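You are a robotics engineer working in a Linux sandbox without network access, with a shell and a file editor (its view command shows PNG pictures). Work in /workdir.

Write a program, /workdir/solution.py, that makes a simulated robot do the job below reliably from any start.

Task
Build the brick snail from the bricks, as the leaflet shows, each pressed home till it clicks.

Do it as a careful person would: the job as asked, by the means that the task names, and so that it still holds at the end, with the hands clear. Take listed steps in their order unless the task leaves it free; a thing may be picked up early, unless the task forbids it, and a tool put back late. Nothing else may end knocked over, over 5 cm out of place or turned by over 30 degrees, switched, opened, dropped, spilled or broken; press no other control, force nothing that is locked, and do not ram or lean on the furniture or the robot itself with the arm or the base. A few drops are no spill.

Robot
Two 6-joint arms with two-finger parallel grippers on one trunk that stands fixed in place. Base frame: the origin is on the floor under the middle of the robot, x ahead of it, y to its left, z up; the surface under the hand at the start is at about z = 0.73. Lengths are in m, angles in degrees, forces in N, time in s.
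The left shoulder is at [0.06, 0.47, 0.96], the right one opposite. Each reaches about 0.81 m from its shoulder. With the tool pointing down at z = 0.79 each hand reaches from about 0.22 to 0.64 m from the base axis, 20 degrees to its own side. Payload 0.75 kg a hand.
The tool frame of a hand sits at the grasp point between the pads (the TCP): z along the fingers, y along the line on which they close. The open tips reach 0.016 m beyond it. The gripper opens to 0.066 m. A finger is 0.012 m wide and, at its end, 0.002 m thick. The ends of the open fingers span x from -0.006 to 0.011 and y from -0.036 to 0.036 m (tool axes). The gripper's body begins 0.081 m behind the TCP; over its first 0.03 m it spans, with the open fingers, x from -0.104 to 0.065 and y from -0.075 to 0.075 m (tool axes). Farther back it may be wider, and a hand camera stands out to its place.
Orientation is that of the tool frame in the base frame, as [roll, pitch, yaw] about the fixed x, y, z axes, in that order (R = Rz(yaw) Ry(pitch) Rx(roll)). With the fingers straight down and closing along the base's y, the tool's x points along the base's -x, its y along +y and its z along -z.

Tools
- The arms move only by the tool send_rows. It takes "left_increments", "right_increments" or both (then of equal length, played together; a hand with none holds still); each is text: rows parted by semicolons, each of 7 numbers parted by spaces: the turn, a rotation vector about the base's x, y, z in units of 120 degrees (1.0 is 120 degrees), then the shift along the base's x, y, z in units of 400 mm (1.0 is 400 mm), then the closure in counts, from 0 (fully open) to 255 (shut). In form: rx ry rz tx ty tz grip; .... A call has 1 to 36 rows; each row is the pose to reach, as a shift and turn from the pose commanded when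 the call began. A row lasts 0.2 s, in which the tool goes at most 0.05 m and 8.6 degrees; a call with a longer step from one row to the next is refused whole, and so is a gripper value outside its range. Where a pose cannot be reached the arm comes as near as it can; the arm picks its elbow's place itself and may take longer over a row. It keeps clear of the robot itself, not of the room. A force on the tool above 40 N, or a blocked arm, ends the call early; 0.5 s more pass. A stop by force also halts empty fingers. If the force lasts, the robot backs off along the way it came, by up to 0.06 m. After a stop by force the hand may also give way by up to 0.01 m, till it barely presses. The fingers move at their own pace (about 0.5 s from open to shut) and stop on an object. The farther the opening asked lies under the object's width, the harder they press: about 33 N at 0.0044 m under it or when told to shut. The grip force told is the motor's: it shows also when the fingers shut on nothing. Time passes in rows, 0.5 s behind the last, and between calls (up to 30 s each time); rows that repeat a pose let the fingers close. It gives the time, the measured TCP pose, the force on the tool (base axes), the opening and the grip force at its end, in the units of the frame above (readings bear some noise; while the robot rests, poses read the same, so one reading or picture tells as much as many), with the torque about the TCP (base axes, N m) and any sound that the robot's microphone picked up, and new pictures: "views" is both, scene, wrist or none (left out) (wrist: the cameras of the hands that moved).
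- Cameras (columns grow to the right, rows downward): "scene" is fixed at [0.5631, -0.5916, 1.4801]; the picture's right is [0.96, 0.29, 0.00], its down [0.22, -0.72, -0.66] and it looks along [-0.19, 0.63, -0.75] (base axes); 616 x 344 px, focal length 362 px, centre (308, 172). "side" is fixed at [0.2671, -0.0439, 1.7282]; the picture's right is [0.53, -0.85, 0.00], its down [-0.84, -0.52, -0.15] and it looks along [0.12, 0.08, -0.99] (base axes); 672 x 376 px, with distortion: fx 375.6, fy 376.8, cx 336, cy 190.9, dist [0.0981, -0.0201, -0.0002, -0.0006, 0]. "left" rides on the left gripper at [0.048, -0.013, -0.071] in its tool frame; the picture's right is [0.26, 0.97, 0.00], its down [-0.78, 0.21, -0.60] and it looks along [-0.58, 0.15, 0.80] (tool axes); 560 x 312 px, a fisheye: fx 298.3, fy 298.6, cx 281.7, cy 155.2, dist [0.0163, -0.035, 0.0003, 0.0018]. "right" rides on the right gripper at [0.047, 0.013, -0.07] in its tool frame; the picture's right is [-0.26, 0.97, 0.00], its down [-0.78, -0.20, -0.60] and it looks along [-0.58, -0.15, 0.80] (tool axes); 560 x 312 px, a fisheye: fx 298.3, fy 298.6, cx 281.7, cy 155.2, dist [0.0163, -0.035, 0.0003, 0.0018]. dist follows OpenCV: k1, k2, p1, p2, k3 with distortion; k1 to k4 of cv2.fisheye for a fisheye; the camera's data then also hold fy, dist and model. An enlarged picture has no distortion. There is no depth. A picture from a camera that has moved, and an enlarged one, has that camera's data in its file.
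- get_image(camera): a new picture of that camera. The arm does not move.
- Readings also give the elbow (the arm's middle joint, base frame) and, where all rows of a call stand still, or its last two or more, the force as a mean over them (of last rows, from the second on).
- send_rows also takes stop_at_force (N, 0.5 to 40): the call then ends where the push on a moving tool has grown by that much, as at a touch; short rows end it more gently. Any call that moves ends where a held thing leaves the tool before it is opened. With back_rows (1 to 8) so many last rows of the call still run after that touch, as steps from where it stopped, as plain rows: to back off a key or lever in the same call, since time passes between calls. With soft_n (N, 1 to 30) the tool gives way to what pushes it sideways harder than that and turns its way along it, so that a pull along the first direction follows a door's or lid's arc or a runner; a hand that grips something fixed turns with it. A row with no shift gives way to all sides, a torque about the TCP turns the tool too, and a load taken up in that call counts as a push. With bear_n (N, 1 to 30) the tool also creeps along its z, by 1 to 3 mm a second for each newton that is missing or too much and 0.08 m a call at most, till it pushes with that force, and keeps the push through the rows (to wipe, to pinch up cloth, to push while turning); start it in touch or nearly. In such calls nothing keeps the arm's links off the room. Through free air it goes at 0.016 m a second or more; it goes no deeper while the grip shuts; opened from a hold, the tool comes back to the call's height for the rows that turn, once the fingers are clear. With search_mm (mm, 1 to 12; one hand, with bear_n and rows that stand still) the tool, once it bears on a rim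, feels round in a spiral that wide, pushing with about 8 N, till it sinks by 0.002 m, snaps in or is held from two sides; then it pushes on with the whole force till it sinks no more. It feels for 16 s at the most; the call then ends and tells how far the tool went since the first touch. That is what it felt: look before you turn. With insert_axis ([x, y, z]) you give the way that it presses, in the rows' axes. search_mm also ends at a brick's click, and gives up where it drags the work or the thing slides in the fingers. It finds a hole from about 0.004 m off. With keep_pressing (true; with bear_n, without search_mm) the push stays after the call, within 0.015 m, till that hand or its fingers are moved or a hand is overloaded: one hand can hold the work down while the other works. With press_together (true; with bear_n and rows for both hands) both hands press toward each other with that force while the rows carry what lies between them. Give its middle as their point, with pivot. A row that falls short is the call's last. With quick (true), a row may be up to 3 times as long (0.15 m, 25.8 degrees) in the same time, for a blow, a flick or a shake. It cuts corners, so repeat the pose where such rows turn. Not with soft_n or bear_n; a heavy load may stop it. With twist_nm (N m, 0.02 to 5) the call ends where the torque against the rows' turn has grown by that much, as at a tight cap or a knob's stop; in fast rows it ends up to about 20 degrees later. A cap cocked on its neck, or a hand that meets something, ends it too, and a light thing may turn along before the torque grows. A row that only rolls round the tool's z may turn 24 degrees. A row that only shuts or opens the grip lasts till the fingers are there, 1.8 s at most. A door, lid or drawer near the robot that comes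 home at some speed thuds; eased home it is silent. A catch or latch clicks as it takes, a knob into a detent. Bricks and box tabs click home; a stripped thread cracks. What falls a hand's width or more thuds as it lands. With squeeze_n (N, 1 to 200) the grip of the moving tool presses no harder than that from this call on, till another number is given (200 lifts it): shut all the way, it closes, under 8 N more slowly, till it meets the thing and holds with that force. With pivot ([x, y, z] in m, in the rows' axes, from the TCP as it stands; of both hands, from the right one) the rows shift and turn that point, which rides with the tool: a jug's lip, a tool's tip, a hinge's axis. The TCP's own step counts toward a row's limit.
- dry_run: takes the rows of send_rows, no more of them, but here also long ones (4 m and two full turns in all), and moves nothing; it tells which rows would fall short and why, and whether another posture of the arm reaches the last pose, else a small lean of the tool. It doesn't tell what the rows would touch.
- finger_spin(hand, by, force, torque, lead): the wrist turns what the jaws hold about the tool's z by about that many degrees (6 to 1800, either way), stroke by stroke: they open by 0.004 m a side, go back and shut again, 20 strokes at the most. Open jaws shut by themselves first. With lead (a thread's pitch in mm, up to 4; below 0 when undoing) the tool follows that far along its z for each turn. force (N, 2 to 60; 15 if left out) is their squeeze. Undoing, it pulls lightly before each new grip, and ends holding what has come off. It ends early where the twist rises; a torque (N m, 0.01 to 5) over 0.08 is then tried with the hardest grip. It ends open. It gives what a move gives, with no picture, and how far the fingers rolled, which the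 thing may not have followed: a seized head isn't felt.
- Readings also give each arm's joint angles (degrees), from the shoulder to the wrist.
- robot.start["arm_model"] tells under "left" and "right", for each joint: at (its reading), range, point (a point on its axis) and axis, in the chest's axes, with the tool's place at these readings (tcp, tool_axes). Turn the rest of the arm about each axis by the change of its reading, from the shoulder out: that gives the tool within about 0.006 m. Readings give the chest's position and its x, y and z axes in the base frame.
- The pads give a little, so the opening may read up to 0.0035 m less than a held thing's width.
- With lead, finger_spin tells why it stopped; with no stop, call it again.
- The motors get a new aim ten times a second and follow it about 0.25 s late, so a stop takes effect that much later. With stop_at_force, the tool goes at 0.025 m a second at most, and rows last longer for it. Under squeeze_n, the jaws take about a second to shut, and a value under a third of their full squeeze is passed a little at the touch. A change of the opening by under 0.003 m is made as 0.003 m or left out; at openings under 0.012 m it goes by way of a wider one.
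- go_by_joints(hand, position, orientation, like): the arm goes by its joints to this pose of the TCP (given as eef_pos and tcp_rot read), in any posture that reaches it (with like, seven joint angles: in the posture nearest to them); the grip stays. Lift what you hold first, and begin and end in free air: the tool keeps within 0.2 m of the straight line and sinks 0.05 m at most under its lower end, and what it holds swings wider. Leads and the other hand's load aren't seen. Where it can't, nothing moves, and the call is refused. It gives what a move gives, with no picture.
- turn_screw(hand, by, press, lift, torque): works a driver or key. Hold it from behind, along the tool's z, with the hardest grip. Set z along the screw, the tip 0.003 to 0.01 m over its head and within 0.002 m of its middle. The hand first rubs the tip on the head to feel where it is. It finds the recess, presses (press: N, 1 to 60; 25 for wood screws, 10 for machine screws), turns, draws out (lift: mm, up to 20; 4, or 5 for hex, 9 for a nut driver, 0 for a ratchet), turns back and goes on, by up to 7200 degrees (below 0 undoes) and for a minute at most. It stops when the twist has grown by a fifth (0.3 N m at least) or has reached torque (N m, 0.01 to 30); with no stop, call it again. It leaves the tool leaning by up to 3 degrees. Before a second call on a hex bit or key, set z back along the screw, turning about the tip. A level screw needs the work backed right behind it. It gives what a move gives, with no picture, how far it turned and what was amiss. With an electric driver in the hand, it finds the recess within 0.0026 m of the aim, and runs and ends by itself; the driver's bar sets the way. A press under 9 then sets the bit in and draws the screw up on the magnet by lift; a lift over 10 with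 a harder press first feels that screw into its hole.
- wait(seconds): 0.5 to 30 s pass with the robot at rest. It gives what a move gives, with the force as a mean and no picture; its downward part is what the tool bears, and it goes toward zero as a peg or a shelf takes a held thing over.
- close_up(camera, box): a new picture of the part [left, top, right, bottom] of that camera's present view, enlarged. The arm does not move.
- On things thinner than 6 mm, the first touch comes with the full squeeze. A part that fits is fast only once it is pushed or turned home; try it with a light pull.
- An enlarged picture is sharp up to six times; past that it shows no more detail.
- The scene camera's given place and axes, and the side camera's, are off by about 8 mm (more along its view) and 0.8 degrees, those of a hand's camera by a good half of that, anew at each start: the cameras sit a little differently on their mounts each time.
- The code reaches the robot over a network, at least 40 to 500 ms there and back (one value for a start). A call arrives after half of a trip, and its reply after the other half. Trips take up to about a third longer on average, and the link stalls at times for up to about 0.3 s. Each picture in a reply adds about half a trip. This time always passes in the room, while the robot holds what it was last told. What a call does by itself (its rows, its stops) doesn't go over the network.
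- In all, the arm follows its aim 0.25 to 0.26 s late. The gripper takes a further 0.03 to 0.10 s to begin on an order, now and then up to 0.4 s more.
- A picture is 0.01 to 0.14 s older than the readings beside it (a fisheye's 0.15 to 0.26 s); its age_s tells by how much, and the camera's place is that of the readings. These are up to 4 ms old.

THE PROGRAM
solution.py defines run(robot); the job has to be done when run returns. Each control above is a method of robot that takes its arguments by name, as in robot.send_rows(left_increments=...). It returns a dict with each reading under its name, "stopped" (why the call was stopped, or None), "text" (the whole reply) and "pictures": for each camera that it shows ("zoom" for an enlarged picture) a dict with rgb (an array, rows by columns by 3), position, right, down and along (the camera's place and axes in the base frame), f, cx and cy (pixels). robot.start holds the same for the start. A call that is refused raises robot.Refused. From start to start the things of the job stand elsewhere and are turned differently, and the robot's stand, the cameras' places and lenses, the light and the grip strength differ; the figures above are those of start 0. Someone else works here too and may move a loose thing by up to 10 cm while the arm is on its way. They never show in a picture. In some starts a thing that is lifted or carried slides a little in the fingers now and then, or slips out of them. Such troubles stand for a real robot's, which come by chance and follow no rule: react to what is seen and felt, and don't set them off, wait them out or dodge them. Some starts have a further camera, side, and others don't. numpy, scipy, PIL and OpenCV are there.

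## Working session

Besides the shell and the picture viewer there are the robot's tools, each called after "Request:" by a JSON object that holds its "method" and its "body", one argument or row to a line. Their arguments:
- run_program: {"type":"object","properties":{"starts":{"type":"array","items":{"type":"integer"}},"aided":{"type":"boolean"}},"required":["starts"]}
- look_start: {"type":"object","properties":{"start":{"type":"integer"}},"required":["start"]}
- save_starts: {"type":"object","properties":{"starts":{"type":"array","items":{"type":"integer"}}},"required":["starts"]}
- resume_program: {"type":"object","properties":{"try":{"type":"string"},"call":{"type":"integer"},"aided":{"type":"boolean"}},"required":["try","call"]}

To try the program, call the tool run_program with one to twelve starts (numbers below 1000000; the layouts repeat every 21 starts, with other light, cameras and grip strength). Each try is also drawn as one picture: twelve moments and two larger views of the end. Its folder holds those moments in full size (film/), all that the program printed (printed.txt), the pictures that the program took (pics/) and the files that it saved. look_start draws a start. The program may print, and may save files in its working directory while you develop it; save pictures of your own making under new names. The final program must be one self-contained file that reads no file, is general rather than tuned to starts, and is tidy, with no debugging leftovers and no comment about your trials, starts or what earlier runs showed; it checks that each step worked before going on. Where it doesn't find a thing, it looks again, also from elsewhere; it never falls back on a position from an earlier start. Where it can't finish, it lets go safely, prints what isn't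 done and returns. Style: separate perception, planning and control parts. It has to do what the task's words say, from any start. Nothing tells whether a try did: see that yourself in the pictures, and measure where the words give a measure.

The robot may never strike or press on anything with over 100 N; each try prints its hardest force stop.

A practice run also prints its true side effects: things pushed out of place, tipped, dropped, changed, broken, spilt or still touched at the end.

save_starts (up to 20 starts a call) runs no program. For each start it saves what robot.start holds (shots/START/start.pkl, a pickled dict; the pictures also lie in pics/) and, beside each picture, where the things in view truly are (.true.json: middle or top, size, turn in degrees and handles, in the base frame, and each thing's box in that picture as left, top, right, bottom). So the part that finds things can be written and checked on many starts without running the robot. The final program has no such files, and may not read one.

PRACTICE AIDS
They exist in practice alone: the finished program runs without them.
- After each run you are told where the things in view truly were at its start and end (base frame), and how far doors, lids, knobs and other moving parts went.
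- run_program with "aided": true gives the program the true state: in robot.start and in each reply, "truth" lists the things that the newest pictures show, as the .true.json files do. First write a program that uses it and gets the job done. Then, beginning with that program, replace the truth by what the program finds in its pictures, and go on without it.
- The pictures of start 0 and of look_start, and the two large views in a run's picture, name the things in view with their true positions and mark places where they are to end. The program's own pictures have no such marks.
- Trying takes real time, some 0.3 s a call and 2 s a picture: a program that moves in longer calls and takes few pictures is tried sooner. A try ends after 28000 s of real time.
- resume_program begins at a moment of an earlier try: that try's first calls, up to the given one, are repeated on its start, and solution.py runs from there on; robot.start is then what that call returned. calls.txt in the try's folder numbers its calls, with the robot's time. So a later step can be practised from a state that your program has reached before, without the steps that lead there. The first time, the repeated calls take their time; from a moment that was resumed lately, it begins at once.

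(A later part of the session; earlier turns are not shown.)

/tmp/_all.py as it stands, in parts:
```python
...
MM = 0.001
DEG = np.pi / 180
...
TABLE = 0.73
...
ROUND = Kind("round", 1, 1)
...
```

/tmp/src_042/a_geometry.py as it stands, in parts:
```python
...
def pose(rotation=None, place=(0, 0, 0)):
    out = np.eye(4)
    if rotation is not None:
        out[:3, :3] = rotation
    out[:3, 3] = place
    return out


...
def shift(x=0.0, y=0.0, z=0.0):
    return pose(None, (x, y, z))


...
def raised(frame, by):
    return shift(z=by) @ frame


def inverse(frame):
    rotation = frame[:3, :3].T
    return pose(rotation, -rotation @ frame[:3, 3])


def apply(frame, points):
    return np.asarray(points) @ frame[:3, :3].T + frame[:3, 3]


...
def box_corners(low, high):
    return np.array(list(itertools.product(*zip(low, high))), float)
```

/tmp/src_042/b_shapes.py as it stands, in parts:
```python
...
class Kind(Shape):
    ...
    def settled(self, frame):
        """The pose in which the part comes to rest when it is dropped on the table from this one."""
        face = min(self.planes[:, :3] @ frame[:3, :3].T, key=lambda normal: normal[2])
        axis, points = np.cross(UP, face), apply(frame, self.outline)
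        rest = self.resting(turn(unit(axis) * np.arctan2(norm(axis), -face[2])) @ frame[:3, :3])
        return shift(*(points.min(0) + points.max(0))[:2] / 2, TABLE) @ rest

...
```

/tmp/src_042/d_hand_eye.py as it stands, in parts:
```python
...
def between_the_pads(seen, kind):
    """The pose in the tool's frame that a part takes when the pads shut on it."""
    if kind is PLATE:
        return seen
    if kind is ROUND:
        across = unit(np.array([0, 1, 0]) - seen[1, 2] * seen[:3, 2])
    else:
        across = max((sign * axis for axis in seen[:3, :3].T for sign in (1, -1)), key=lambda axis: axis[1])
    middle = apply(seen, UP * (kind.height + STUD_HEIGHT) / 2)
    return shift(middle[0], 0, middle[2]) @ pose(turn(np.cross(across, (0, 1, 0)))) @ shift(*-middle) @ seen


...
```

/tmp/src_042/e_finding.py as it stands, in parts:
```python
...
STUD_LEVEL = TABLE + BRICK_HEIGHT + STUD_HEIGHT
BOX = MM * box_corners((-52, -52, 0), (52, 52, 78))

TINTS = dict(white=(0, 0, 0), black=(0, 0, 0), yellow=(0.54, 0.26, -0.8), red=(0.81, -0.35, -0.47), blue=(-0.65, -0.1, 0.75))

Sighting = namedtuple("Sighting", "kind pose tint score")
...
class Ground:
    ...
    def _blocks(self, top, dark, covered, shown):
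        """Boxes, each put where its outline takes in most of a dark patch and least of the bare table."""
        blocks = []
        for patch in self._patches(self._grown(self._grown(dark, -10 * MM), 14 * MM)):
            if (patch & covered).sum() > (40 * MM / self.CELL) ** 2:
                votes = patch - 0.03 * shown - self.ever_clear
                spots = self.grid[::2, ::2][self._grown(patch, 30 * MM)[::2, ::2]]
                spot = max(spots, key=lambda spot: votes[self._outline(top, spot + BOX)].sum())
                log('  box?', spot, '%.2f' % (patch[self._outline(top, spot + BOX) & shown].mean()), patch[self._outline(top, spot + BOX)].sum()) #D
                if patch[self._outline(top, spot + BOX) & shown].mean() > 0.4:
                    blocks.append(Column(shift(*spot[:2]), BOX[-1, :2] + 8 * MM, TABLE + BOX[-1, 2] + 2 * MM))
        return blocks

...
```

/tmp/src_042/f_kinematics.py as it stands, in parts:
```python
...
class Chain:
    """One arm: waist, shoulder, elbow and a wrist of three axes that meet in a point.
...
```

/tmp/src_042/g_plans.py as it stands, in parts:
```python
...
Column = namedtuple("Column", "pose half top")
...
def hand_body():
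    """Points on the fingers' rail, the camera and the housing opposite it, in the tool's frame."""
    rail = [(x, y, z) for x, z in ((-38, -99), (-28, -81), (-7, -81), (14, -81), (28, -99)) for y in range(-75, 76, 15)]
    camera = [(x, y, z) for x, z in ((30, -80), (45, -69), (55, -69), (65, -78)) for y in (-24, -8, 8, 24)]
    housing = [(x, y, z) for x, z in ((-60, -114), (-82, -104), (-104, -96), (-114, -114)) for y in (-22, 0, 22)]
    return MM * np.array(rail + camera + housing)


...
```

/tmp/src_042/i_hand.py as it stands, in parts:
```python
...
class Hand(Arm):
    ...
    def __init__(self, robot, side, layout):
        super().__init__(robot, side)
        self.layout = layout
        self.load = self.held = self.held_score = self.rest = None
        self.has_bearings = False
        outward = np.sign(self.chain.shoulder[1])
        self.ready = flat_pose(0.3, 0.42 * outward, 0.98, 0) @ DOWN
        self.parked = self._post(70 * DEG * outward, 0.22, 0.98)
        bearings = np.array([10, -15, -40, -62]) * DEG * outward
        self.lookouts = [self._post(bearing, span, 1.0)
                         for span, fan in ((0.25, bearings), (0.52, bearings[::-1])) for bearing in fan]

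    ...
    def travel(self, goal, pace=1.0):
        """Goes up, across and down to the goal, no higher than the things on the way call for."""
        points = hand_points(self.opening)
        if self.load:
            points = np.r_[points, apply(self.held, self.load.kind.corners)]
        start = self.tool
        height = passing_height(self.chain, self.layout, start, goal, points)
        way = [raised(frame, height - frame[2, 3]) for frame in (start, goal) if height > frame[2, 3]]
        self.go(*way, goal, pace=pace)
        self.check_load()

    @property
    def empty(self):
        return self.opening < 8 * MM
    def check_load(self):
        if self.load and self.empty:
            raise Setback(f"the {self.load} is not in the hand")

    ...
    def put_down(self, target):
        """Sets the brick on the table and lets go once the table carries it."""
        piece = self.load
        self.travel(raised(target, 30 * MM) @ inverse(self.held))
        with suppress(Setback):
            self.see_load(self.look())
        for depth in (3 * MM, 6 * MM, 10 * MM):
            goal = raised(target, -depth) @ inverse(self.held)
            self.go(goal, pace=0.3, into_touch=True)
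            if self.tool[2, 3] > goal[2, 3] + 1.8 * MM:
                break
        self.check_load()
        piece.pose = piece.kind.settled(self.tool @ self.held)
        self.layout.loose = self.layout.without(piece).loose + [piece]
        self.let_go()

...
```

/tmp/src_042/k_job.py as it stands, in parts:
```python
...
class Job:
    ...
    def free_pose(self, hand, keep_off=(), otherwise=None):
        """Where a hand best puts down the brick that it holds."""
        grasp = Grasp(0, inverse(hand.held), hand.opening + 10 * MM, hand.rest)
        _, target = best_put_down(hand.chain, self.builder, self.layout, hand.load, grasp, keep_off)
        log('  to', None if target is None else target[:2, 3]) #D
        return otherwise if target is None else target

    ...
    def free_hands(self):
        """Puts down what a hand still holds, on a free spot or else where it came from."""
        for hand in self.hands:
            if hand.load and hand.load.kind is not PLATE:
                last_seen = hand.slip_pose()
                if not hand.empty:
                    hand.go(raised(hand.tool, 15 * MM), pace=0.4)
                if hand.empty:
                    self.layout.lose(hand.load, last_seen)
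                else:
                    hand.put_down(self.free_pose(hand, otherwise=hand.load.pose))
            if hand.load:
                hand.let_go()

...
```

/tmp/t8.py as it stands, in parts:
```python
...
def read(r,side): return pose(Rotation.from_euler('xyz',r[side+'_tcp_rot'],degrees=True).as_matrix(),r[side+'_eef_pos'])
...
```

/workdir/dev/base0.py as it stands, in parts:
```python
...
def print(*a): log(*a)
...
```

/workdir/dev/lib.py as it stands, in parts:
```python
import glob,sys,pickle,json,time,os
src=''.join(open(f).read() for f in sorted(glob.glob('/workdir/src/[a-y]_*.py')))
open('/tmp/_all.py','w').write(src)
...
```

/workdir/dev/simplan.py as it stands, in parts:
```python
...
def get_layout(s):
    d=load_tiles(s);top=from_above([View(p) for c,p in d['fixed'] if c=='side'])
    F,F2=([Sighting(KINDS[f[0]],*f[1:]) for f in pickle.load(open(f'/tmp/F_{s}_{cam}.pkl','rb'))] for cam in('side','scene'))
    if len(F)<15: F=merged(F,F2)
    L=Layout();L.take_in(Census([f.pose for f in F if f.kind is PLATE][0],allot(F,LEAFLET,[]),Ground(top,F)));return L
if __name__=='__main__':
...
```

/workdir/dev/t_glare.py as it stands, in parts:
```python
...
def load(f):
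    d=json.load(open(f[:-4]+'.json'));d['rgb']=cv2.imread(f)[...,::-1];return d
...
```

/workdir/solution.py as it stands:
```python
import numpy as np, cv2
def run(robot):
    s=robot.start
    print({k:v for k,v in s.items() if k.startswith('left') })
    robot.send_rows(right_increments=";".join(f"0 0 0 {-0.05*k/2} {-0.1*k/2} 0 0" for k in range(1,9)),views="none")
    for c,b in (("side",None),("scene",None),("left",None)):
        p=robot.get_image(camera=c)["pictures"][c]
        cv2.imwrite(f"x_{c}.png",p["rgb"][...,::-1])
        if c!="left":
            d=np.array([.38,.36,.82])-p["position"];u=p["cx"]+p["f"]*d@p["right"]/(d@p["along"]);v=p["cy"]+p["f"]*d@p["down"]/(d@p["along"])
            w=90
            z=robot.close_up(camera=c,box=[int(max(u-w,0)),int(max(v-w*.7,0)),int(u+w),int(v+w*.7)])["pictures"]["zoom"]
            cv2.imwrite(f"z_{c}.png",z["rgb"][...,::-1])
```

View /tmp/m.jpg

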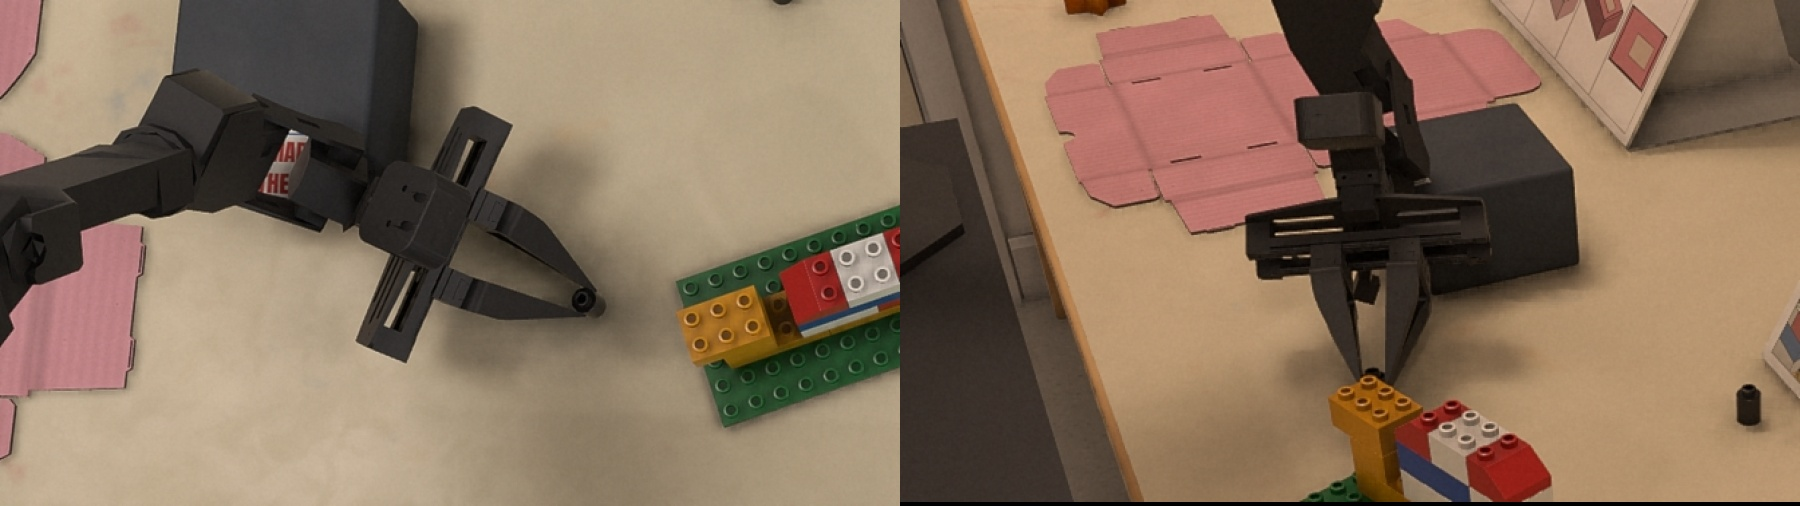

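```bash
cd /workdir && python3 - <<'EOF'
exec(open('/workdir/dev/lib.py').read())
d=pickle.load(open('/workdir/shots/0/start.pkl','rb'));C=Chain(d['arm_model']['left'],shift(0,0,.96));print(C.tool,C.fore,C.upper)
T=pose(Rotation.from_euler('xyz',[-179.7,57.6,70.1],degrees=True).as_matrix(),[.368,.297,.752])
for z in (.1,.13,.16,C.tool): print(z,apply(T,(0,0,-z)))
EOF
cat > /tmp/ed.py <<'EOF'
import sys;sys.path.insert(0,'/workdir')
from dev.sub import sub,between
sub('src/g_plans.py','''the camera and the housing opposite it, in the tool's frame."""''','''the camera, the housing opposite it and the wrist, in the tool's frame."""''')
sub('src/g_plans.py','''    return MM * np.array(rail + camera + housing)''','''    wrist = [(52 * np.cos(a), 52 * np.sin(a), z) for a in np.arange(12) * 30 * DEG for z in (-150, -185, -220)]
    return MM * np.array(rail + camera + housing + wrist)''')
sub('src/d_hand_eye.py','''    if kind is ROUND:
        across''','''    if kind is ROUND and abs(seen[1, 2]) < 0.7:
        across''')
sub('src/e_finding.py','''                    blocks.append(Column(shift(*spot[:2]), BOX[-1, :2] + 8 * MM, TABLE + BOX[-1, 2] + 2 * MM))
''','''                    blocks += [Column(shift(*spot[:2] + at), half, TABLE + BOX[-1, 2] + 2 * MM) for at, half in BOX_AND_STICKER]
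''')
sub('src/e_finding.py','''BOX = MM * box_corners((-52, -52, 0), (52, 52, 78))
''','''BOX = MM * box_corners((-52, -52, 0), (52, 52, 78))
# Middles and half sizes of the room kept round the box and round the sticker that juts out over its near edge.
BOX_AND_STICKER = MM * np.array([((0, 0), (60, 60)), ((-62, 0), (26, 46))])
''')
sub('src/i_hand.py','''        self.has_bearings = False
''','''        self.has_bearings = self.tried_put_down = False
''')
sub('src/i_hand.py','''        self.check_load()
        return True

    def pick_up''','''        self.tried_put_down = False
        self.check_load()
        return True

    def pick_up''')
sub('src/i_hand.py','''        piece = self.load
        self.travel(raised(target, 30 * MM) @ inverse(self.held))
''','''        piece, self.tried_put_down = self.load, True
        self.layout.foiled.append(target @ inverse(self.held))
        self.travel(raised(target, 30 * MM) @ inverse(self.held))
''')
sub('src/i_hand.py','''        self.check_load()
        piece.pose = piece.kind.settled(self.tool @ self.held)
''','''        self.check_load()
        self.layout.foiled.pop()
        piece.pose = piece.kind.settled(self.tool @ self.held)
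''')
sub('src/k_job.py','''                else:
                    hand.put_down(self.free_pose(hand, otherwise=hand.load.pose))
''','''                else:
                    hand.put_down(hand.load.pose if hand.tried_put_down else self.free_pose(hand, otherwise=hand.load.pose))
''')
EOF
python3 /tmp/ed.py; cat dev/tiles.py | head -30; ls /tmp/F_*_side.pkl | wc -l
```

```text
0.19972826540076918 0.29998429958916184 0.30584979973836823
0.1 [0.397 0.376 0.806]
0.13 [0.406 0.4   0.822]
0.16 [0.415 0.424 0.838]
0.19972826540076918 [0.426 0.455 0.859]
def load_tiles(s):
    f=glob.glob(f'/workdir/runs/027_start{s}/log.pkl')+glob.glob(f'/workdir/runs/014_start{s}/log.pkl')
    d=pickle.load(open(f[0],'rb'))
    for c,p in d['fixed']:
        if p['rgb'].ndim<3: p['rgb']=cv2.imdecode(p['rgb'],1)
    return d
SETS=[0,1,2,7,9,13,16,17,42,43,45,46,47,48,50,52,53,54,56,57]
20
```

```bash
cd /workdir && sed -i 's/Ground(top,F)/Ground(top,top,F)/' dev/simplan.py && (timeout 570 python3 dev/simplan.py 0 1 2 7 9 13 16 17 45 > /tmp/sp1.txt 2>&1 & timeout 570 python3 dev/simplan.py 46 47 48 50 52 53 54 56 57 > /tmp/sp2.txt 2>&1; wait); cat /tmp/sp1.txt /tmp/sp2.txt | cut -c1-200
```

```text
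0 0 R [-75. -45.  15.] R0.1@0 plate274 . L0.5@14 . . L0.4@14 . . L0.4@14 . DRAGR[-69. -58.]@25 . . L0.0@0 . . L0.1@0 . L2.4@35 . L0.9@19 . L0.2@10 . 16s
1 1 R [ -30. -150.    0.] R0.2@0 R0.4@4 plate224 . DRAGR[-90.   0.]@40 R1.7@30 . R2.8@30 . L0.1@4 . . L0.1@4 . . . . R0.4@14 . DRAGL[-103.  -38.]@25 L0.1@4 . . L0.3@10 . L0.1@4 . 22s
2 2 R [-30. -30.   0.] R0.1@0 plate522 . L1.2@25 . . . . L0.1@0 . . . . L1.3@25 . L0.1@4 . (1.7) L0.0@0 . R0.4@14 . 12s
7 7 L [-60.  45.  15.] L0.2@0 plate308 . WAY L0.1@0 R1.1@25 . L0.8@19 . . R2.1@30 . L0.6@14 . R1.6@29 . . . R1.2@25 . L0.9@14 . . . L1.5@25 . 33s
9 9 L [-90.  75.   0.] L0.0@0 plate252 . R0.4@10 . . R0.0@0 . R0.1@0 . . R0.0@0 . . R0.1@0 . R0.1@0 . L0.4@10 . (3.1) . . 18s
13 13 R [0. 0. 0.] . . . L2.3@35 . . L0.1@4 . . . . . L0.2@10 . L0.2@10 . L0.2@10 . L0.0@0 . 16s
16 16 R [-105. -105.  -15.] R0.2@0 plate160 . L2.1@30 . . L0.1@0 . . L0.0@0 . . . . R0.9@19 . (1.7) . L0.3@10 . L0.1@4 . 13s
17 17 R [-30. -30.   0.] plate465 . L0.2@10 . L1.4@25 . L0.2@10 . . L0.2@10 . . . . L0.1@4 . L0.2@0 . (2.5) L0.0@4 . L0.2@10 . 18s
45 3 L [-75.  45.   0.] L0.1@0 plate281 . (1.8) R0.1@0 . . R0.2@0 . L0.4@10 . R0.1@0 . . . R0.0@0 . R0.1@0 . . . . 23s
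46 4 L [15. 30.  0.] plate551 . R2.1@34 . R0.2@4 . . R0.0@0 . . R2.1@34 . L1.4@25 . . R0.0@0 . L0.5@14 . R2.3@35 . R0.0@0 . R0.0@0 . 29s
47 5 R [-15. -30.  30.] L0.0@0 plate456 (3.1) L0.5@14 . . L0.4@14 . . L0.0@0 . . . . L0.7@19 . L0.1@0 . L0.0@0 . L0.2@10 . L0.0@0 . 22s
48 6 R [-15. -15.   0.] plate549 . L0.5@14 . . L0.3@10 . . L0.1@0 . R1.1@10 . . . L0.2@4 . L0.1@4 . L0.1@4 . . L0.0@0 . 15s
50 8 R [0. 0. 0.] . . (1.7) L0.1@4 . . R0.9@14 . . . . R1.5@25 . L2.9@10 . L1.7@30 . . L0.5@14 . 13s
52 10 R [0. 0. 0.] . R3.6@40 . . L0.1@0 . . R1.9@30 . . . (2.5) L0.1@0 . L0.2@0 . L0.1@0 . L0.0@0 . L0.0@0 . 15s
53 11 L [-45.  30.   0.] plate304 . R1.1@25 . R0.2@4 . . R1.3@25 . . R1.2@25 . . . R0.1@0 . R0.6@14 . . . . 9s
54 12 L [0. 0. 0.] . R0.1@0 . R0.2@0 . . R0.8@19 . . R0.3@0 . R0.1@0 . . L1.2@19 . R0.2@0 . . . . 13s
56 14 L [0. 0. 0.] . R0.1@4 . R0.1@4 . . R0.1@4 . . R0.1@4 . . L0.9@19 . R0.0@0 . DRAGR[ -19. -108.]@25 R0.3@10 . R0.5@14 . L0.4@14 . L2.5@35 . 21s
57 15 L [-60.  45. -45.] plate280 . . R0.2@0 . . R0.4@14 . . L0.9@19 . L0.7@19 . . R0.2@10 . R0.5@14 . . . . 10s
```

```bash
cd /workdir; ls; ls runs | tail -20; wc -l src/*; cat dev/mk.sh; cat dev/e_drop.py; cat dev/e_noside.py
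```

```text
__pycache__
dev
pics
runs
shots
solution.py
src
start0
039_start222
039_start223
039_start229
040_start1
040_start19
040_start20
040_start7
041_start17
041_start219
041_start23
041_start24
041_start25
041_start28
041_start32
041_start36
042_start12
042_start13
042_start5
042_start8
043_start12
   112 src/a_geometry.py
   198 src/b_shapes.py
   239 src/c_tracking.py
   116 src/d_hand_eye.py
   371 src/e_finding.py
    73 src/f_kinematics.py
   493 src/g_plans.py
   264 src/h_arm.py
   397 src/i_hand.py
   303 src/k_job.py
  2566 total
#!/bin/bash
# usage: mk.sh [extra files]  -> solution.py = sources + debug helpers + extras ; mk.sh final -> clean
cd /workdir
if [ "$1" = final ]; then cat src/[a-y]_*.py | grep -v '#D$' > solution.py; else cat src/[a-y]_*.py dev/dbg.py "$@" > solution.py; fi
python3 -m py_compile solution.py && echo built

_travel=Hand.travel;_run=run;_call0=Arm._call;DROP={};TRUTH=[None];P_DROP=0.75
def _call(self,control,**a):
    r=_call0(self,control,**a)
    if r.get('truth'): TRUTH[0]=r['truth']
    return r
Arm._call=_call
def travel(self,goal,pace=1.0):
    n=len(self.layout.built)
    if self.load and self.load.kind is not PLATE and n not in DROP and RNG.random()<0.6:
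        DROP[n]=1
        if RNG.random()<P_DROP:
            f=RNG.choice([RNG.uniform(0,1),RNG.uniform(.8,1),1]);a=self.tool
            h=passing_height(self.chain,self.layout,a,goal,np.r_[hand_points(self.opening),apply(self.held,self.load.kind.corners)])
            q=self.chain.solve(a)*(1-f)+f*self.chain.solve(goal);m=pose(self.chain.forward(q)[:3,:3],(a*(1-f)+goal*f)[:3,3]+np.r_[RNG.normal(0,.003,2),0])
            m=raised(m,max(h-m[2,3],0));_travel(self,m,pace)
            log('DROPPED',self.load,'f %.2f'%f,(self.tool@self.held)[:3,3])
            self.grip(self.opening+14*MM);self.grip(0)
            raise Setback('dropped')
    _travel(self,goal,pace)
Hand.travel=travel
_dump=dump_view
def dump_view(hand,view,piece,spot,plate):
    _dump(hand,view,piece,spot,plate)
    if TRUTH[0]:
        t=[x for x in TRUTH[0] if piece.colour in x['name']];pickle.dump(TRUTH[0],open('st_%03d.pkl'%(N[0]+1),'wb'))
        log('  TRUE',[(x['name'],x['centre'],x.get('tilt'),x.get('yaw')) for x in t if norm(np.array(x['centre'][:2])-spot[:2])<.15])
def run(robot):
    global RNG
    RNG=np.random.default_rng(int(robot.start['left_eef_pos'][0]*1e4)+int(robot.start['pictures']['scene']['rgb'].sum()))
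    _run(robot)

_run=run
def run(robot):
    robot.start["pictures"].pop("side",None)
    log('cameras',list(robot.start["pictures"]))
    _run(robot)
```

```bash
cd /workdir; cat src/a_geometry.py src/b_shapes.py src/c_tracking.py
```

```text
"""Builds the brick snail of the leaflet with two soft arms, guided by the hand cameras."""
import copy
import itertools
from collections import Counter, namedtuple
from contextlib import suppress
from dataclasses import dataclass
from functools import cached_property

import cv2
import numpy as np
from scipy.optimize import linear_sum_assignment
from scipy.spatial import ConvexHull
from scipy.spatial.transform import Rotation

cv2.setNumThreads(1)

# ======================================================================================
# Geometry. Poses are 4x4 matrices; lengths are in metres, angles in radians.
# ======================================================================================

MM = 0.001
DEG = np.pi / 180
UP = np.array([0.0, 0.0, 1.0])
TABLE = 0.73


def pose(rotation=None, place=(0, 0, 0)):
    out = np.eye(4)
    if rotation is not None:
        out[:3, :3] = rotation
    out[:3, 3] = place
    return out


def turn(vector):
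    return cv2.Rodrigues(np.array(vector, float))[0]


def turn_vector(rotation):
    return Rotation.from_matrix(rotation[:3, :3]).as_rotvec()


def shift(x=0.0, y=0.0, z=0.0):
    return pose(None, (x, y, z))


def flat_pose(x, y, z, yaw):
    return pose(turn(UP * yaw), (x, y, z))


def levelled(frame, z=TABLE):
    return flat_pose(frame[0, 3], frame[1, 3], z, yaw_of(frame))


def raised(frame, by):
    return shift(z=by) @ frame


def inverse(frame):
    rotation = frame[:3, :3].T
    return pose(rotation, -rotation @ frame[:3, 3])


def apply(frame, points):
    return np.asarray(points) @ frame[:3, :3].T + frame[:3, 3]


def nudged(frame, step):
    """The frame after a shift and a turn about its own origin, both in the outer axes."""
    return pose(turn(step[3:]) @ frame[:3, :3], frame[:3, 3] + step[:3])


def difference(goal, frame):
    """The step for which nudged(frame, step) is goal."""
    return np.r_[goal[:3, 3] - frame[:3, 3], turn_vector(goal[:3, :3] @ frame[:3, :3].T)]


def yaw_of(frame):
    return np.arctan2(frame[1, 0] - frame[0, 1], frame[0, 0] + frame[1, 1])


def tilt_of(frame):
    return np.arccos(np.clip(frame[2, 2], -1, 1))


def toppled(frame):
    return tilt_of(frame) > 40 * DEG


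def apart(a, b):
    """The level distance between two poses."""
    return norm(a[:2, 3] - b[:2, 3])


def wrap(angle, period=2 * np.pi):
    return (angle + period / 2) % period - period / 2


def norm(vector):
    return float(np.linalg.norm(vector))


def unit(vectors):
    return vectors / (np.linalg.norm(vectors, axis=-1, keepdims=True) + 1e-12)


def covariance(across, upward, tilt, yaw):
    return np.diag(np.array([across, across, upward, tilt, tilt, yaw]) ** 2)


def box_corners(low, high):
    return np.array(list(itertools.product(*zip(low, high))), float)


# ======================================================================================
# The parts. A part's frame is in the middle of its underside, x along it, z up.
# ======================================================================================

PITCH = 16 * MM
BRICK_HEIGHT = 19.2 * MM
PLATE_HEIGHT = 6.4 * MM
STUD_HEIGHT = 4.4 * MM
STUD_INNER, STUD_OUTER = 2.95 * MM, 4.6 * MM
TUBE_INNER, TUBE_OUTER = 4.9 * MM, 6.7 * MM
WALL = 3.1 * MM
SLOPE_LIP = 7.4 * MM
SEAM = 0.2 * MM
BEVEL = 0.15 * MM


def rim(points, outward, facing, polarity):
    """Edge points of a flat rim. If that faces up, it is lighter outside (polarity 1) or inside (-1) of the edge."""
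    return [(point, np.cross(facing, way), facing, facing, polarity) for point, way in zip(points, outward)]


def ring(centre, radius, facing, polarity, count=16):
    angles = 2 * np.pi * (np.arange(count) + 0.5) / count
    outward = np.c_[np.cos(angles), np.sin(angles), np.zeros(count)]
    return rim(centre + radius * outward, outward, facing, polarity)


class Shape:
    """A convex body with rims on its faces, and points along the edges that show."""

    def __init__(self, corners, rims, spacing=2.5 * MM):
        self.corners = np.array(corners, float)
        self.planes = self._planes()
        rows = self._body_edges(spacing) + rims
        self.point, self.along, self.face_a, self.face_b, self.polarity = map(np.array, zip(*rows))
        self.on_rim = self.polarity != 0
        # Creases too blunt to show count only where they form the outline.
        self.sharp = self.on_rim | ((self.face_a * self.face_b).sum(1) < 0.8)

    def _planes(self):
        planes = []
        for plane in ConvexHull(self.corners).equations:
            if not any(np.allclose(plane, other, atol=1e-6) for other in planes):
                planes.append(plane)
        return np.array(planes)

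    def _body_edges(self, spacing):
        on_plane = np.abs(self.corners @ self.planes[:, :3].T + self.planes[:, 3]) < 1e-6
        rows = []
        for i, j in itertools.combinations(range(len(self.corners)), 2):
            faces = self.planes[on_plane[i] & on_plane[j], :3]
            if len(faces) == 2:
                start, span = self.corners[i], self.corners[j] - self.corners[i]
                count = max(1, round(norm(span) / spacing))
                rows += [(start + span * (k + 0.5) / count, unit(span), *faces, 0) for k in range(count)]
        return rows

    def facing(self, eye):
        """Which edge points face an eye at this place, given in the shape's frame. Rims seen edge-on do not."""
        sight = unit(eye - self.point)
        a, b = ((sight * face).sum(1) > 0.3 * self.on_rim for face in (self.face_a, self.face_b))
        return np.where(self.sharp, a | b, a ^ b)

    def depth(self, points):
        """How far inside the body these points lie, given in its frame."""
        return -(points @ self.planes[:, :3].T + self.planes[:, 3]).max(1)

    def hides(self, eye, points, margin=0.0):
        """Which points lie behind the body as seen from the eye; all in the shape's frame."""
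        gap = self.planes[:, :3] @ eye + self.planes[:, 3] - margin
        rate = (points - eye) @ self.planes[:, :3].T
        reach = -gap / np.where(np.abs(rate) < 1e-12, 1e-12, rate)
        enters = np.where(rate < 0, reach, 0).max(1)
        leaves = np.where(rate >= 0, reach, 1).min(1)
        return enters < np.minimum(leaves, 1)


class Kind(Shape):
    """One kind of part. Turned by a multiple of `symmetry` about z it looks the same."""

    def __init__(self, form, columns, rows=2, height=BRICK_HEIGHT):
        self.form, self.columns, self.height = form, columns, height
        self.half = np.array([columns, rows]) * PITCH / 2 - SEAM
        x, y = self.half
        grid = [(PITCH * (i - (columns - 1) / 2), PITCH * (j - (rows - 1) / 2), height + STUD_HEIGHT)
                for i in range(columns) for j in range(rows)]
        self.sockets = np.array(grid) * (1, 1, 0)
        corners = box_corners((-x, -y, 0), (x, y, height))
        self.symmetry = np.pi / 2 if columns == rows else np.pi
        if form == "slope":
            outline = [(x, 0), (-x, 0), (-x, height), (0, height), (x, SLOPE_LIP)]
            corners = [(u, side, z) for u, z in outline for side in (-y, y)]
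            grid = [stud for stud in grid if stud[0] < 0]
            self.symmetry = 2 * np.pi
        elif form == "round":
            angles = np.arange(20) * np.pi / 10
            corners = [((x - BEVEL) * np.cos(a), (x - BEVEL) * np.sin(a), z) for a in angles for z in (0, height)]
            self.symmetry = 0
        self.studs, self.core = np.array(grid), UP * height / 2
        super().__init__(corners, self._stud_rims() + self._underside())
        self.alone = [(self, np.eye(4))]
        self.outline = np.r_[self.corners, self.point]

    def _stud_rims(self):
        count = 8 if self.form == "plate" else 16
        return [row for stud in self.studs for row in ring(stud, STUD_INNER, UP, 1, count) + ring(stud, STUD_OUTER, UP, -1, count)]

    def _underside(self):
        if self.form == "plate":
            return []
        if self.form == "round":
            return ring(np.zeros(3), STUD_OUTER, -UP, 1)
        rows, inner = [], np.r_[self.half - WALL, 0]
        for outward in np.array([(1, 0, 0), (-1, 0, 0), (0, 1, 0), (0, -1, 0)]):
            end = np.cross(UP, outward) * inner
            count = round(norm(end) / (1.25 * MM))
            rows += rim(outward * inner + np.linspace(-0.9 * end, 0.9 * end, count), [outward] * count, -UP, 1)
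        for x in (np.arange(1, self.columns) - self.columns / 2) * PITCH:
            rows += ring((x, 0, 0), TUBE_INNER, -UP, 1) + ring((x, 0, 0), TUBE_OUTER, -UP, -1)
        return rows

    def twins(self, steps=12):
        """The turns that leave the part looking the same."""
        return [flat_pose(0, 0, 0, yaw) for yaw in np.arange(0, 2 * np.pi - 1e-6, self.symmetry or 2 * np.pi / steps)]

    def resting(self, rotation):
        """The pose in which the part, so turned, stands on the plane z = 0 with its middle over the origin."""
        points = self.outline @ rotation.T
        low, high = points.min(0), points.max(0)
        return pose(rotation, (*-(low + high)[:2] / 2, -low[2]))

    def settled(self, frame):
        """The pose in which the part comes to rest when it is dropped on the table from this one."""
        face = min(self.planes[:, :3] @ frame[:3, :3].T, key=lambda normal: normal[2])
        axis, points = np.cross(UP, face), apply(frame, self.outline)
        rest = self.resting(turn(unit(axis) * np.arctan2(norm(axis), -face[2])) @ frame[:3, :3])
        return shift(*(points.min(0) + points.max(0))[:2] / 2, TABLE) @ rest

    def rests(self):
        """The poses in which a brick can come to lie on the plane z = 0."""
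        others = [(-90, 0), (0, -90), (0, 140)] if self.form == "slope" else [(180, 0)] + [(0, 90)] * (self.columns > 2)
        return [self.resting(turn((x * DEG, y * DEG, 0))) for x, y in [(0, 0), (90, 0)] + others]


PLATE = Kind("plate", 12, 6, PLATE_HEIGHT)
TWO, THREE, FOUR = Kind("brick", 2), Kind("brick", 3), Kind("brick", 4)
SLOPE = Kind("slope", 2)
ROUND = Kind("round", 1, 1)


@dataclass(eq=False)
class Piece:
    colour: str
    kind: Kind
    pose: np.ndarray

    def matches(self, other):
        return self.colour == other.colour and self.kind is other.kind

    @property
    def astray(self):
        """Whether it lies in any other way than upright on the table."""
        return not np.allclose(self.pose[2], (0, 0, 1, TABLE), atol=1e-4)

    @property
    def on_the_table(self):
        return np.allclose(self.pose, self.kind.settled(self.pose), atol=1e-5)

    def __str__(self):
        size = "" if self.kind in (ROUND, PLATE) else f"2x{self.kind.columns} "
        return f"{self.colour} {size}{self.kind.form}"


def seat(colour, kind, layer, column, row=2.5, yaw=0.0):
    """A brick's place in the plate's frame; `column` is the first one that it covers."""
    x, y = (column + (kind.columns - 1) / 2 - 5.5) * PITCH, (row - 2.5) * PITCH
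    return Piece(colour, kind, flat_pose(x, y, PLATE_HEIGHT + layer * BRICK_HEIGHT, yaw))


# The leaflet's steps 2 to 7, one to a line. Step 1 is the bare plate.
LEAFLET = [
    seat("yellow", FOUR, 0, 7), seat("yellow", FOUR, 0, 3), seat("yellow", SLOPE, 0, 1, yaw=np.pi),
    seat("red", THREE, 1, 2), seat("white", THREE, 1, 5), seat("yellow", TWO, 1, 9),
    seat("blue", FOUR, 2, 4), seat("white", TWO, 2, 2),
    seat("red", SLOPE, 3, 2, yaw=np.pi), seat("white", TWO, 3, 4), seat("red", SLOPE, 3, 6),
    seat("yellow", THREE, 2, 9),
    seat("black", ROUND, 3, 11, row=2), seat("black", ROUND, 3, 11, row=3),
]


def footing(place):
    """The middle of the studs that a brick of the leaflet stands on, in the plate's frame."""
    studs = np.concatenate([PLATE.studs] + [apply(other.pose, other.kind.studs) for other in LEAFLET])
    sockets = apply(place.pose, place.kind.sockets)
    filled = np.linalg.norm(sockets[:, None] + UP * STUD_HEIGHT - studs, axis=2).min(1) < 1 * MM
    return sockets[filled].mean(0)


# ======================================================================================
# Perception: fitting a known shape to the edges in a picture.
# ======================================================================================

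GOOD_FIT, FAIR_FIT = 0.56, 0.48

Fit = namedtuple("Fit", "pose score stud_score count information")


class View:
    """An undistorted picture. `frame` is the camera's pose, as well as it is known.

    In glare a stud's rim need not be lighter than its ground; `glare` is how much such an edge counts.
    """

    def __init__(self, picture, glare=0.0):
        self.glare = glare
        self.rgb = np.ascontiguousarray(picture["rgb"][..., :3], np.uint8)
        self.focal = float(picture["f"])
        self.centre = np.array([picture["cx"], picture["cy"]]) - 0.5
        axes = np.array([picture["right"], picture["down"], picture["along"]], float).T
        self.frame = pose(Rotation.from_matrix(axes).as_matrix(), picture["position"])
        self.size = np.array(self.rgb.shape[1::-1])
        self.blocked = np.zeros(self.rgb.shape[:2], np.uint8)

    @cached_property
    def log(self):
        return np.log(self.rgb.astype(np.float32) + 10)

    @cached_property
    def slopes(self):
        """The picture's gradients, as shares of the brightness round about."""
        level = cv2.GaussianBlur(self.rgb.astype(np.float32), (0, 0), 4) + 10
        return [slope / level for slope in gradients(self.rgb.astype(np.float32), 0.8)]

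    def rays(self):
        """The matrix that turns a pixel (u, v, 1) into its direction in the base frame."""
        return self.frame[:3, :3] @ np.c_[np.eye(3, 2), np.r_[-self.centre, self.focal]]

    def project(self, points):
        """Pixels of points that are given in the camera's frame."""
        return points[..., :2] / np.maximum(points[..., 2:], 1e-4) * self.focal + self.centre

    def pixels(self, points):
        return self.project(apply(inverse(self.frame), points))

    def ground(self, pixels, height):
        """Where the rays through these pixels meet the level plane at this height."""
        flat = (np.asarray(pixels, float) - self.centre) / self.focal
        rays = np.concatenate([flat, np.ones_like(flat[..., :1])], -1) @ self.frame[:3, :3].T
        return self.frame[:3, 3] + rays * (height - self.frame[2, 3]) / np.minimum(rays[..., 2:], -1e-3)

    def shows(self, pixels, border=3):
        inside = ((pixels > border) & (pixels < self.size - 1 - border)).all(-1)
        index = np.clip(np.rint(pixels), 0, self.size - 1).astype(int)
        return inside & (self.blocked[index[..., 1], index[..., 0]] == 0)

    def block(self, corners, grow=0):
        """Marks the outline of a convex body, given in the camera's frame, as out of sight."""
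        outline = cv2.convexHull(np.clip(self.project(corners), -2e4, 2e4).astype(np.int32))
        cv2.fillConvexPoly(self.blocked, outline, 1)
        if grow:
            cv2.polylines(self.blocked, [outline], True, 1, 2 * grow)


def gradients(image, blur):
    soft = cv2.GaussianBlur(image, (0, 0), blur)
    return [cv2.Sobel(soft, cv2.CV_32F, *order, scale=0.125) for order in ((1, 0), (0, 1))]


def lookup(image, pixels):
    pixels = pixels.astype(np.float32)
    return cv2.remap(image, pixels[..., 0], pixels[..., 1], cv2.INTER_LINEAR, borderMode=cv2.BORDER_REPLICATE)


Edges = namedtuple("Edges", "point along polarity")


def edges_in_sight(view, bodies, frame, screens=()):
    """Edge points of a rigid group of (shape, pose) at `frame` in the camera's frame.

    `screens` are further (shape, pose in the camera's frame) that may hide them.
    """
    placed = [(shape, frame @ place) for shape, place in bodies]
    found = []
    for k, ((shape, place), (_, seen)) in enumerate(zip(bodies, placed)):
        keep = np.flatnonzero(shape.facing(inverse(seen)[:3, 3]))
        points = apply(seen, shape.point[keep])
        free = view.shows(view.project(points)) & (points[:, 2] > 0.01)
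        keep, points = keep[free], points[free]
        others = [(other, -0.3 * MM) for other in placed[:k] + placed[k + 1:]] + [(s, 1.5 * MM) for s in screens]
        for (other, at), margin in others:
            back = inverse(at)
            free = ~other.hides(back[:3, 3], apply(back, points), margin)
            keep, points = keep[free], points[free]
        lit = shape.face_a[keep] @ (view.frame @ seen)[2, :3] > 0.7
        found.append((apply(place, shape.point[keep]), shape.along[keep] @ place[:3, :3].T, shape.polarity[keep] * lit))
    return Edges(*map(np.concatenate, zip(*found)))


def edge_normals(view, points, along):
    """Pixels of edge points and the unit normals there; on a rim they point outward."""
    pixels = view.project(points)
    tangent = unit(view.project(points + 1e-4 * along) - pixels)
    return pixels, np.c_[-tangent[:, 1], tangent[:, 0]]


def edge_candidates(view, pixels, normals, polarity, reach, count=4):
    """The strongest edges along each normal: their offsets in pixels and their weights."""
    steps = np.arange(-int(reach) - 2, int(reach) + 3)
    spots = pixels[:, None] + steps[None, :, None] * normals[:, None]
    gx, gy = (lookup(slope, spots) for slope in view.slopes)
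    nx, ny = normals[:, 0, None, None], normals[:, 1, None, None]
    across, sideways = gx * nx + gy * ny, gy * nx - gx * ny
    size = np.sqrt((across ** 2).mean(2))
    strength = np.where(polarity[:, None] != 0, np.maximum(across.mean(2) * polarity[:, None], view.glare * size), size)
    clean = strength - 1.2 * np.sqrt((sideways ** 2).mean(2))
    before, at, after = strength[:, :-2], strength[:, 1:-1], strength[:, 2:]
    peak = np.where((at > before) & (at >= after), np.maximum(clean[:, 1:-1] - 0.004, 0), 0)
    offset = steps[1:-1] + 0.5 * (before - after) / np.minimum(before + after - 2 * at, -1e-6)
    best = np.argsort(-peak, axis=1)[:, :count]
    peak = np.take_along_axis(peak, best, 1)
    return np.where(peak > 0, np.take_along_axis(offset, best, 1), 0), peak / (peak + 0.03)


def edge_support(gaps, weights, width):
    """For each edge point, from 0 to 1: how clearly the picture has an edge there."""
    return (np.sqrt(weights) * np.exp(-0.5 * (gaps / (1.5 * width)) ** 2)).max(1)


def spread(frame, across=30 * MM, upward=30 * MM, tilt=15 * DEG, yaw=30 * DEG):
    """Information matrix of a guess at `frame`, from how far it may be off in its own axes."""
    axes = np.kron(np.eye(2), frame[:3, :3])
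    return axes @ np.diag(np.array([across, across, upward, tilt, tilt, yaw]) ** -2.0) @ axes.T


def refine(view, bodies, frame, slack=2 * MM, prior=None, screens=()):
    """Moves a rigid group, in the camera's frame, until its edges lie on those in the picture."""
    anchor, stiffness = prior or (frame, spread(frame))
    information = np.zeros((6, 6))
    edges = edges_in_sight(view, bodies, frame, screens)
    if len(edges.point) < 12:
        return Fit(frame, 0.0, 0.0, 0, information)
    scale = view.focal / np.median(apply(frame, edges.point)[:, 2])
    finest = max(0.7, 0.12 * MM * scale)
    for width in np.geomspace(max(slack * scale / 2, finest), finest, 4):
        pixels, normals = edge_normals(view, apply(frame, edges.point), edges.along @ frame[:3, :3].T)
        offsets, weights = edge_candidates(view, pixels, normals, edges.polarity, 2.5 * width + 1)
        for _ in range(4):
            points = apply(frame, edges.point)
            gaps = offsets - ((view.project(points) - pixels) * normals).sum(1)[:, None]
            belief = weights * np.exp(-0.5 * (gaps / width) ** 2)
            share = belief / (belief.sum(1, keepdims=True) + 0.15)
            depth = points[:, 2:]
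            pull = np.c_[normals, -(normals * points[:, :2]).sum(1, keepdims=True) / depth] * view.focal / depth
            jacobian = np.c_[pull, np.cross(points - frame[:3, 3], pull)] / (2 * width)
            information = jacobian.T @ (jacobian * share.sum(1, keepdims=True))
            push = jacobian.T @ (share * gaps).sum(1) / (2 * width) + stiffness @ difference(anchor, frame)
            frame = nudged(frame, np.linalg.solve(information + stiffness, push))
    support = edge_support(gaps, weights, finest)
    holes = edges.polarity > 0
    return Fit(frame, support.mean(), support[holes].mean() if holes.any() else 0.0, len(support), information)


def evidence(view, bodies, frame, screens=()):
    """How much the picture speaks for a group at exactly this pose in the camera's frame."""
    edges = edges_in_sight(view, bodies, frame, screens)
    if len(edges.point) < 12:
        return 0.0
    points = apply(frame, edges.point)
    width = max(0.8, 0.15 * MM * view.focal / np.median(points[:, 2]))
    pixels, normals = edge_normals(view, points, edges.along @ frame[:3, :3].T)
    return (edge_support(*edge_candidates(view, pixels, normals, edges.polarity, 3 * width), width) - 0.38).sum()


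def count_studs(view, bodies, frame, guess, screens=()):
    """A plate fits nearly as well some studs further on. Returns the one of these poses that fits best."""
    def merit(other):
        return evidence(view, bodies, other, screens) - apart(view.frame @ other, guess) / (4 * MM)

    while True:
        steps = itertools.product((-PITCH, 0, PITCH), repeat=2)
        best = max((frame @ shift(*step) for step in steps), key=merit)
        if np.allclose(best, frame):
            return frame
        frame = best


class Search:
    """Slides shapes over a top view of the picture round one spot, to find where their edges fit."""

    BINS = 16

    def __init__(self, view, spot, radius, extent, grain):
        self.view, self.spot, self.grain = view, np.array(spot, float), grain
        self.steps = int(radius / grain) + 1
        self.middle = self.steps + int(extent / grain) + 2
        ticks = np.arange(-2 * self.middle, 2 * self.middle + 2) * grain / 2 - grain / 4
        grid = np.stack([*np.meshgrid(ticks, ticks), np.zeros((len(ticks),) * 2)], -1)
        pixels = view.pixels(grid + self.spot)
        top = cv2.resize(lookup(view.log, pixels), None, fx=0.5, fy=0.5, interpolation=cv2.INTER_AREA)
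        self.maps = self._responses(top, view.shows(pixels[::2, ::2]))

    def _responses(self, top, valid):
        """For each direction: how much like a rim (signed) and like any edge each pixel is."""
        gx, gy = gradients(top, 0.6)
        maps = np.empty((2, self.BINS, *valid.shape), np.float32)
        for k in range(self.BINS // 2):
            cos, sin = np.float32([np.cos(2 * np.pi * k / self.BINS), np.sin(2 * np.pi * k / self.BINS)])
            across = gx * cos + gy * sin
            penalty = 0.7 * np.sqrt(((gy * cos - gx * sin) ** 2).mean(2)) + 0.004
            rise, size = across.mean(2), np.sqrt((across ** 2).mean(2))
            for slot, raw in (((1, k), rise), ((1, k + self.BINS // 2), -rise), ((0, k), size)):
                raw = np.maximum(np.maximum(raw, self.view.glare * size) - penalty, 0)
                maps[slot] = cv2.GaussianBlur(np.where(valid, raw / (raw + 0.05), np.float32(0.15)), (0, 0), 0.7)
            maps[0, k + self.BINS // 2] = maps[0, k]
        return maps

    def best(self, bodies, frame, screens=(), most=260):
        """The best level shift of a group that is guessed at `frame` (base frame): score and pose."""
        view = self.view
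        seen = inverse(view.frame) @ frame
        edges = edges_in_sight(view, bodies, seen, screens)
        if len(edges.point) < 12:
            return 0.0, frame
        pick = np.random.default_rng(0).permutation(len(edges.point))[:most]
        points, along, polarity = (field[pick] for field in edges)
        start, ahead = (view.ground(view.project(apply(seen, p)), self.spot[2]) for p in (points, points + 1e-4 * along))
        angle = np.arctan2(*(ahead - start)[:, 1::-1].T) - np.pi / 2 + np.pi * (polarity < 0)
        bins = np.rint(angle / (2 * np.pi) * self.BINS).astype(int) % self.BINS
        cells = np.rint((start - self.spot)[:, :2] / self.grain).astype(int) + self.middle - self.steps
        width = 2 * self.steps + 1
        total = np.zeros((width, width), np.float32)
        for (u, v), k, signed in zip(np.clip(cells, 0, 2 * (self.middle - self.steps)), bins, polarity != 0):
            total += self.maps[int(signed), k, v:v + width, u:u + width]
        v, u = np.unravel_index(total.argmax(), total.shape)
        return total[v, u] / len(bins), shift((u - self.steps) * self.grain, (v - self.steps) * self.grain) @ frame
```

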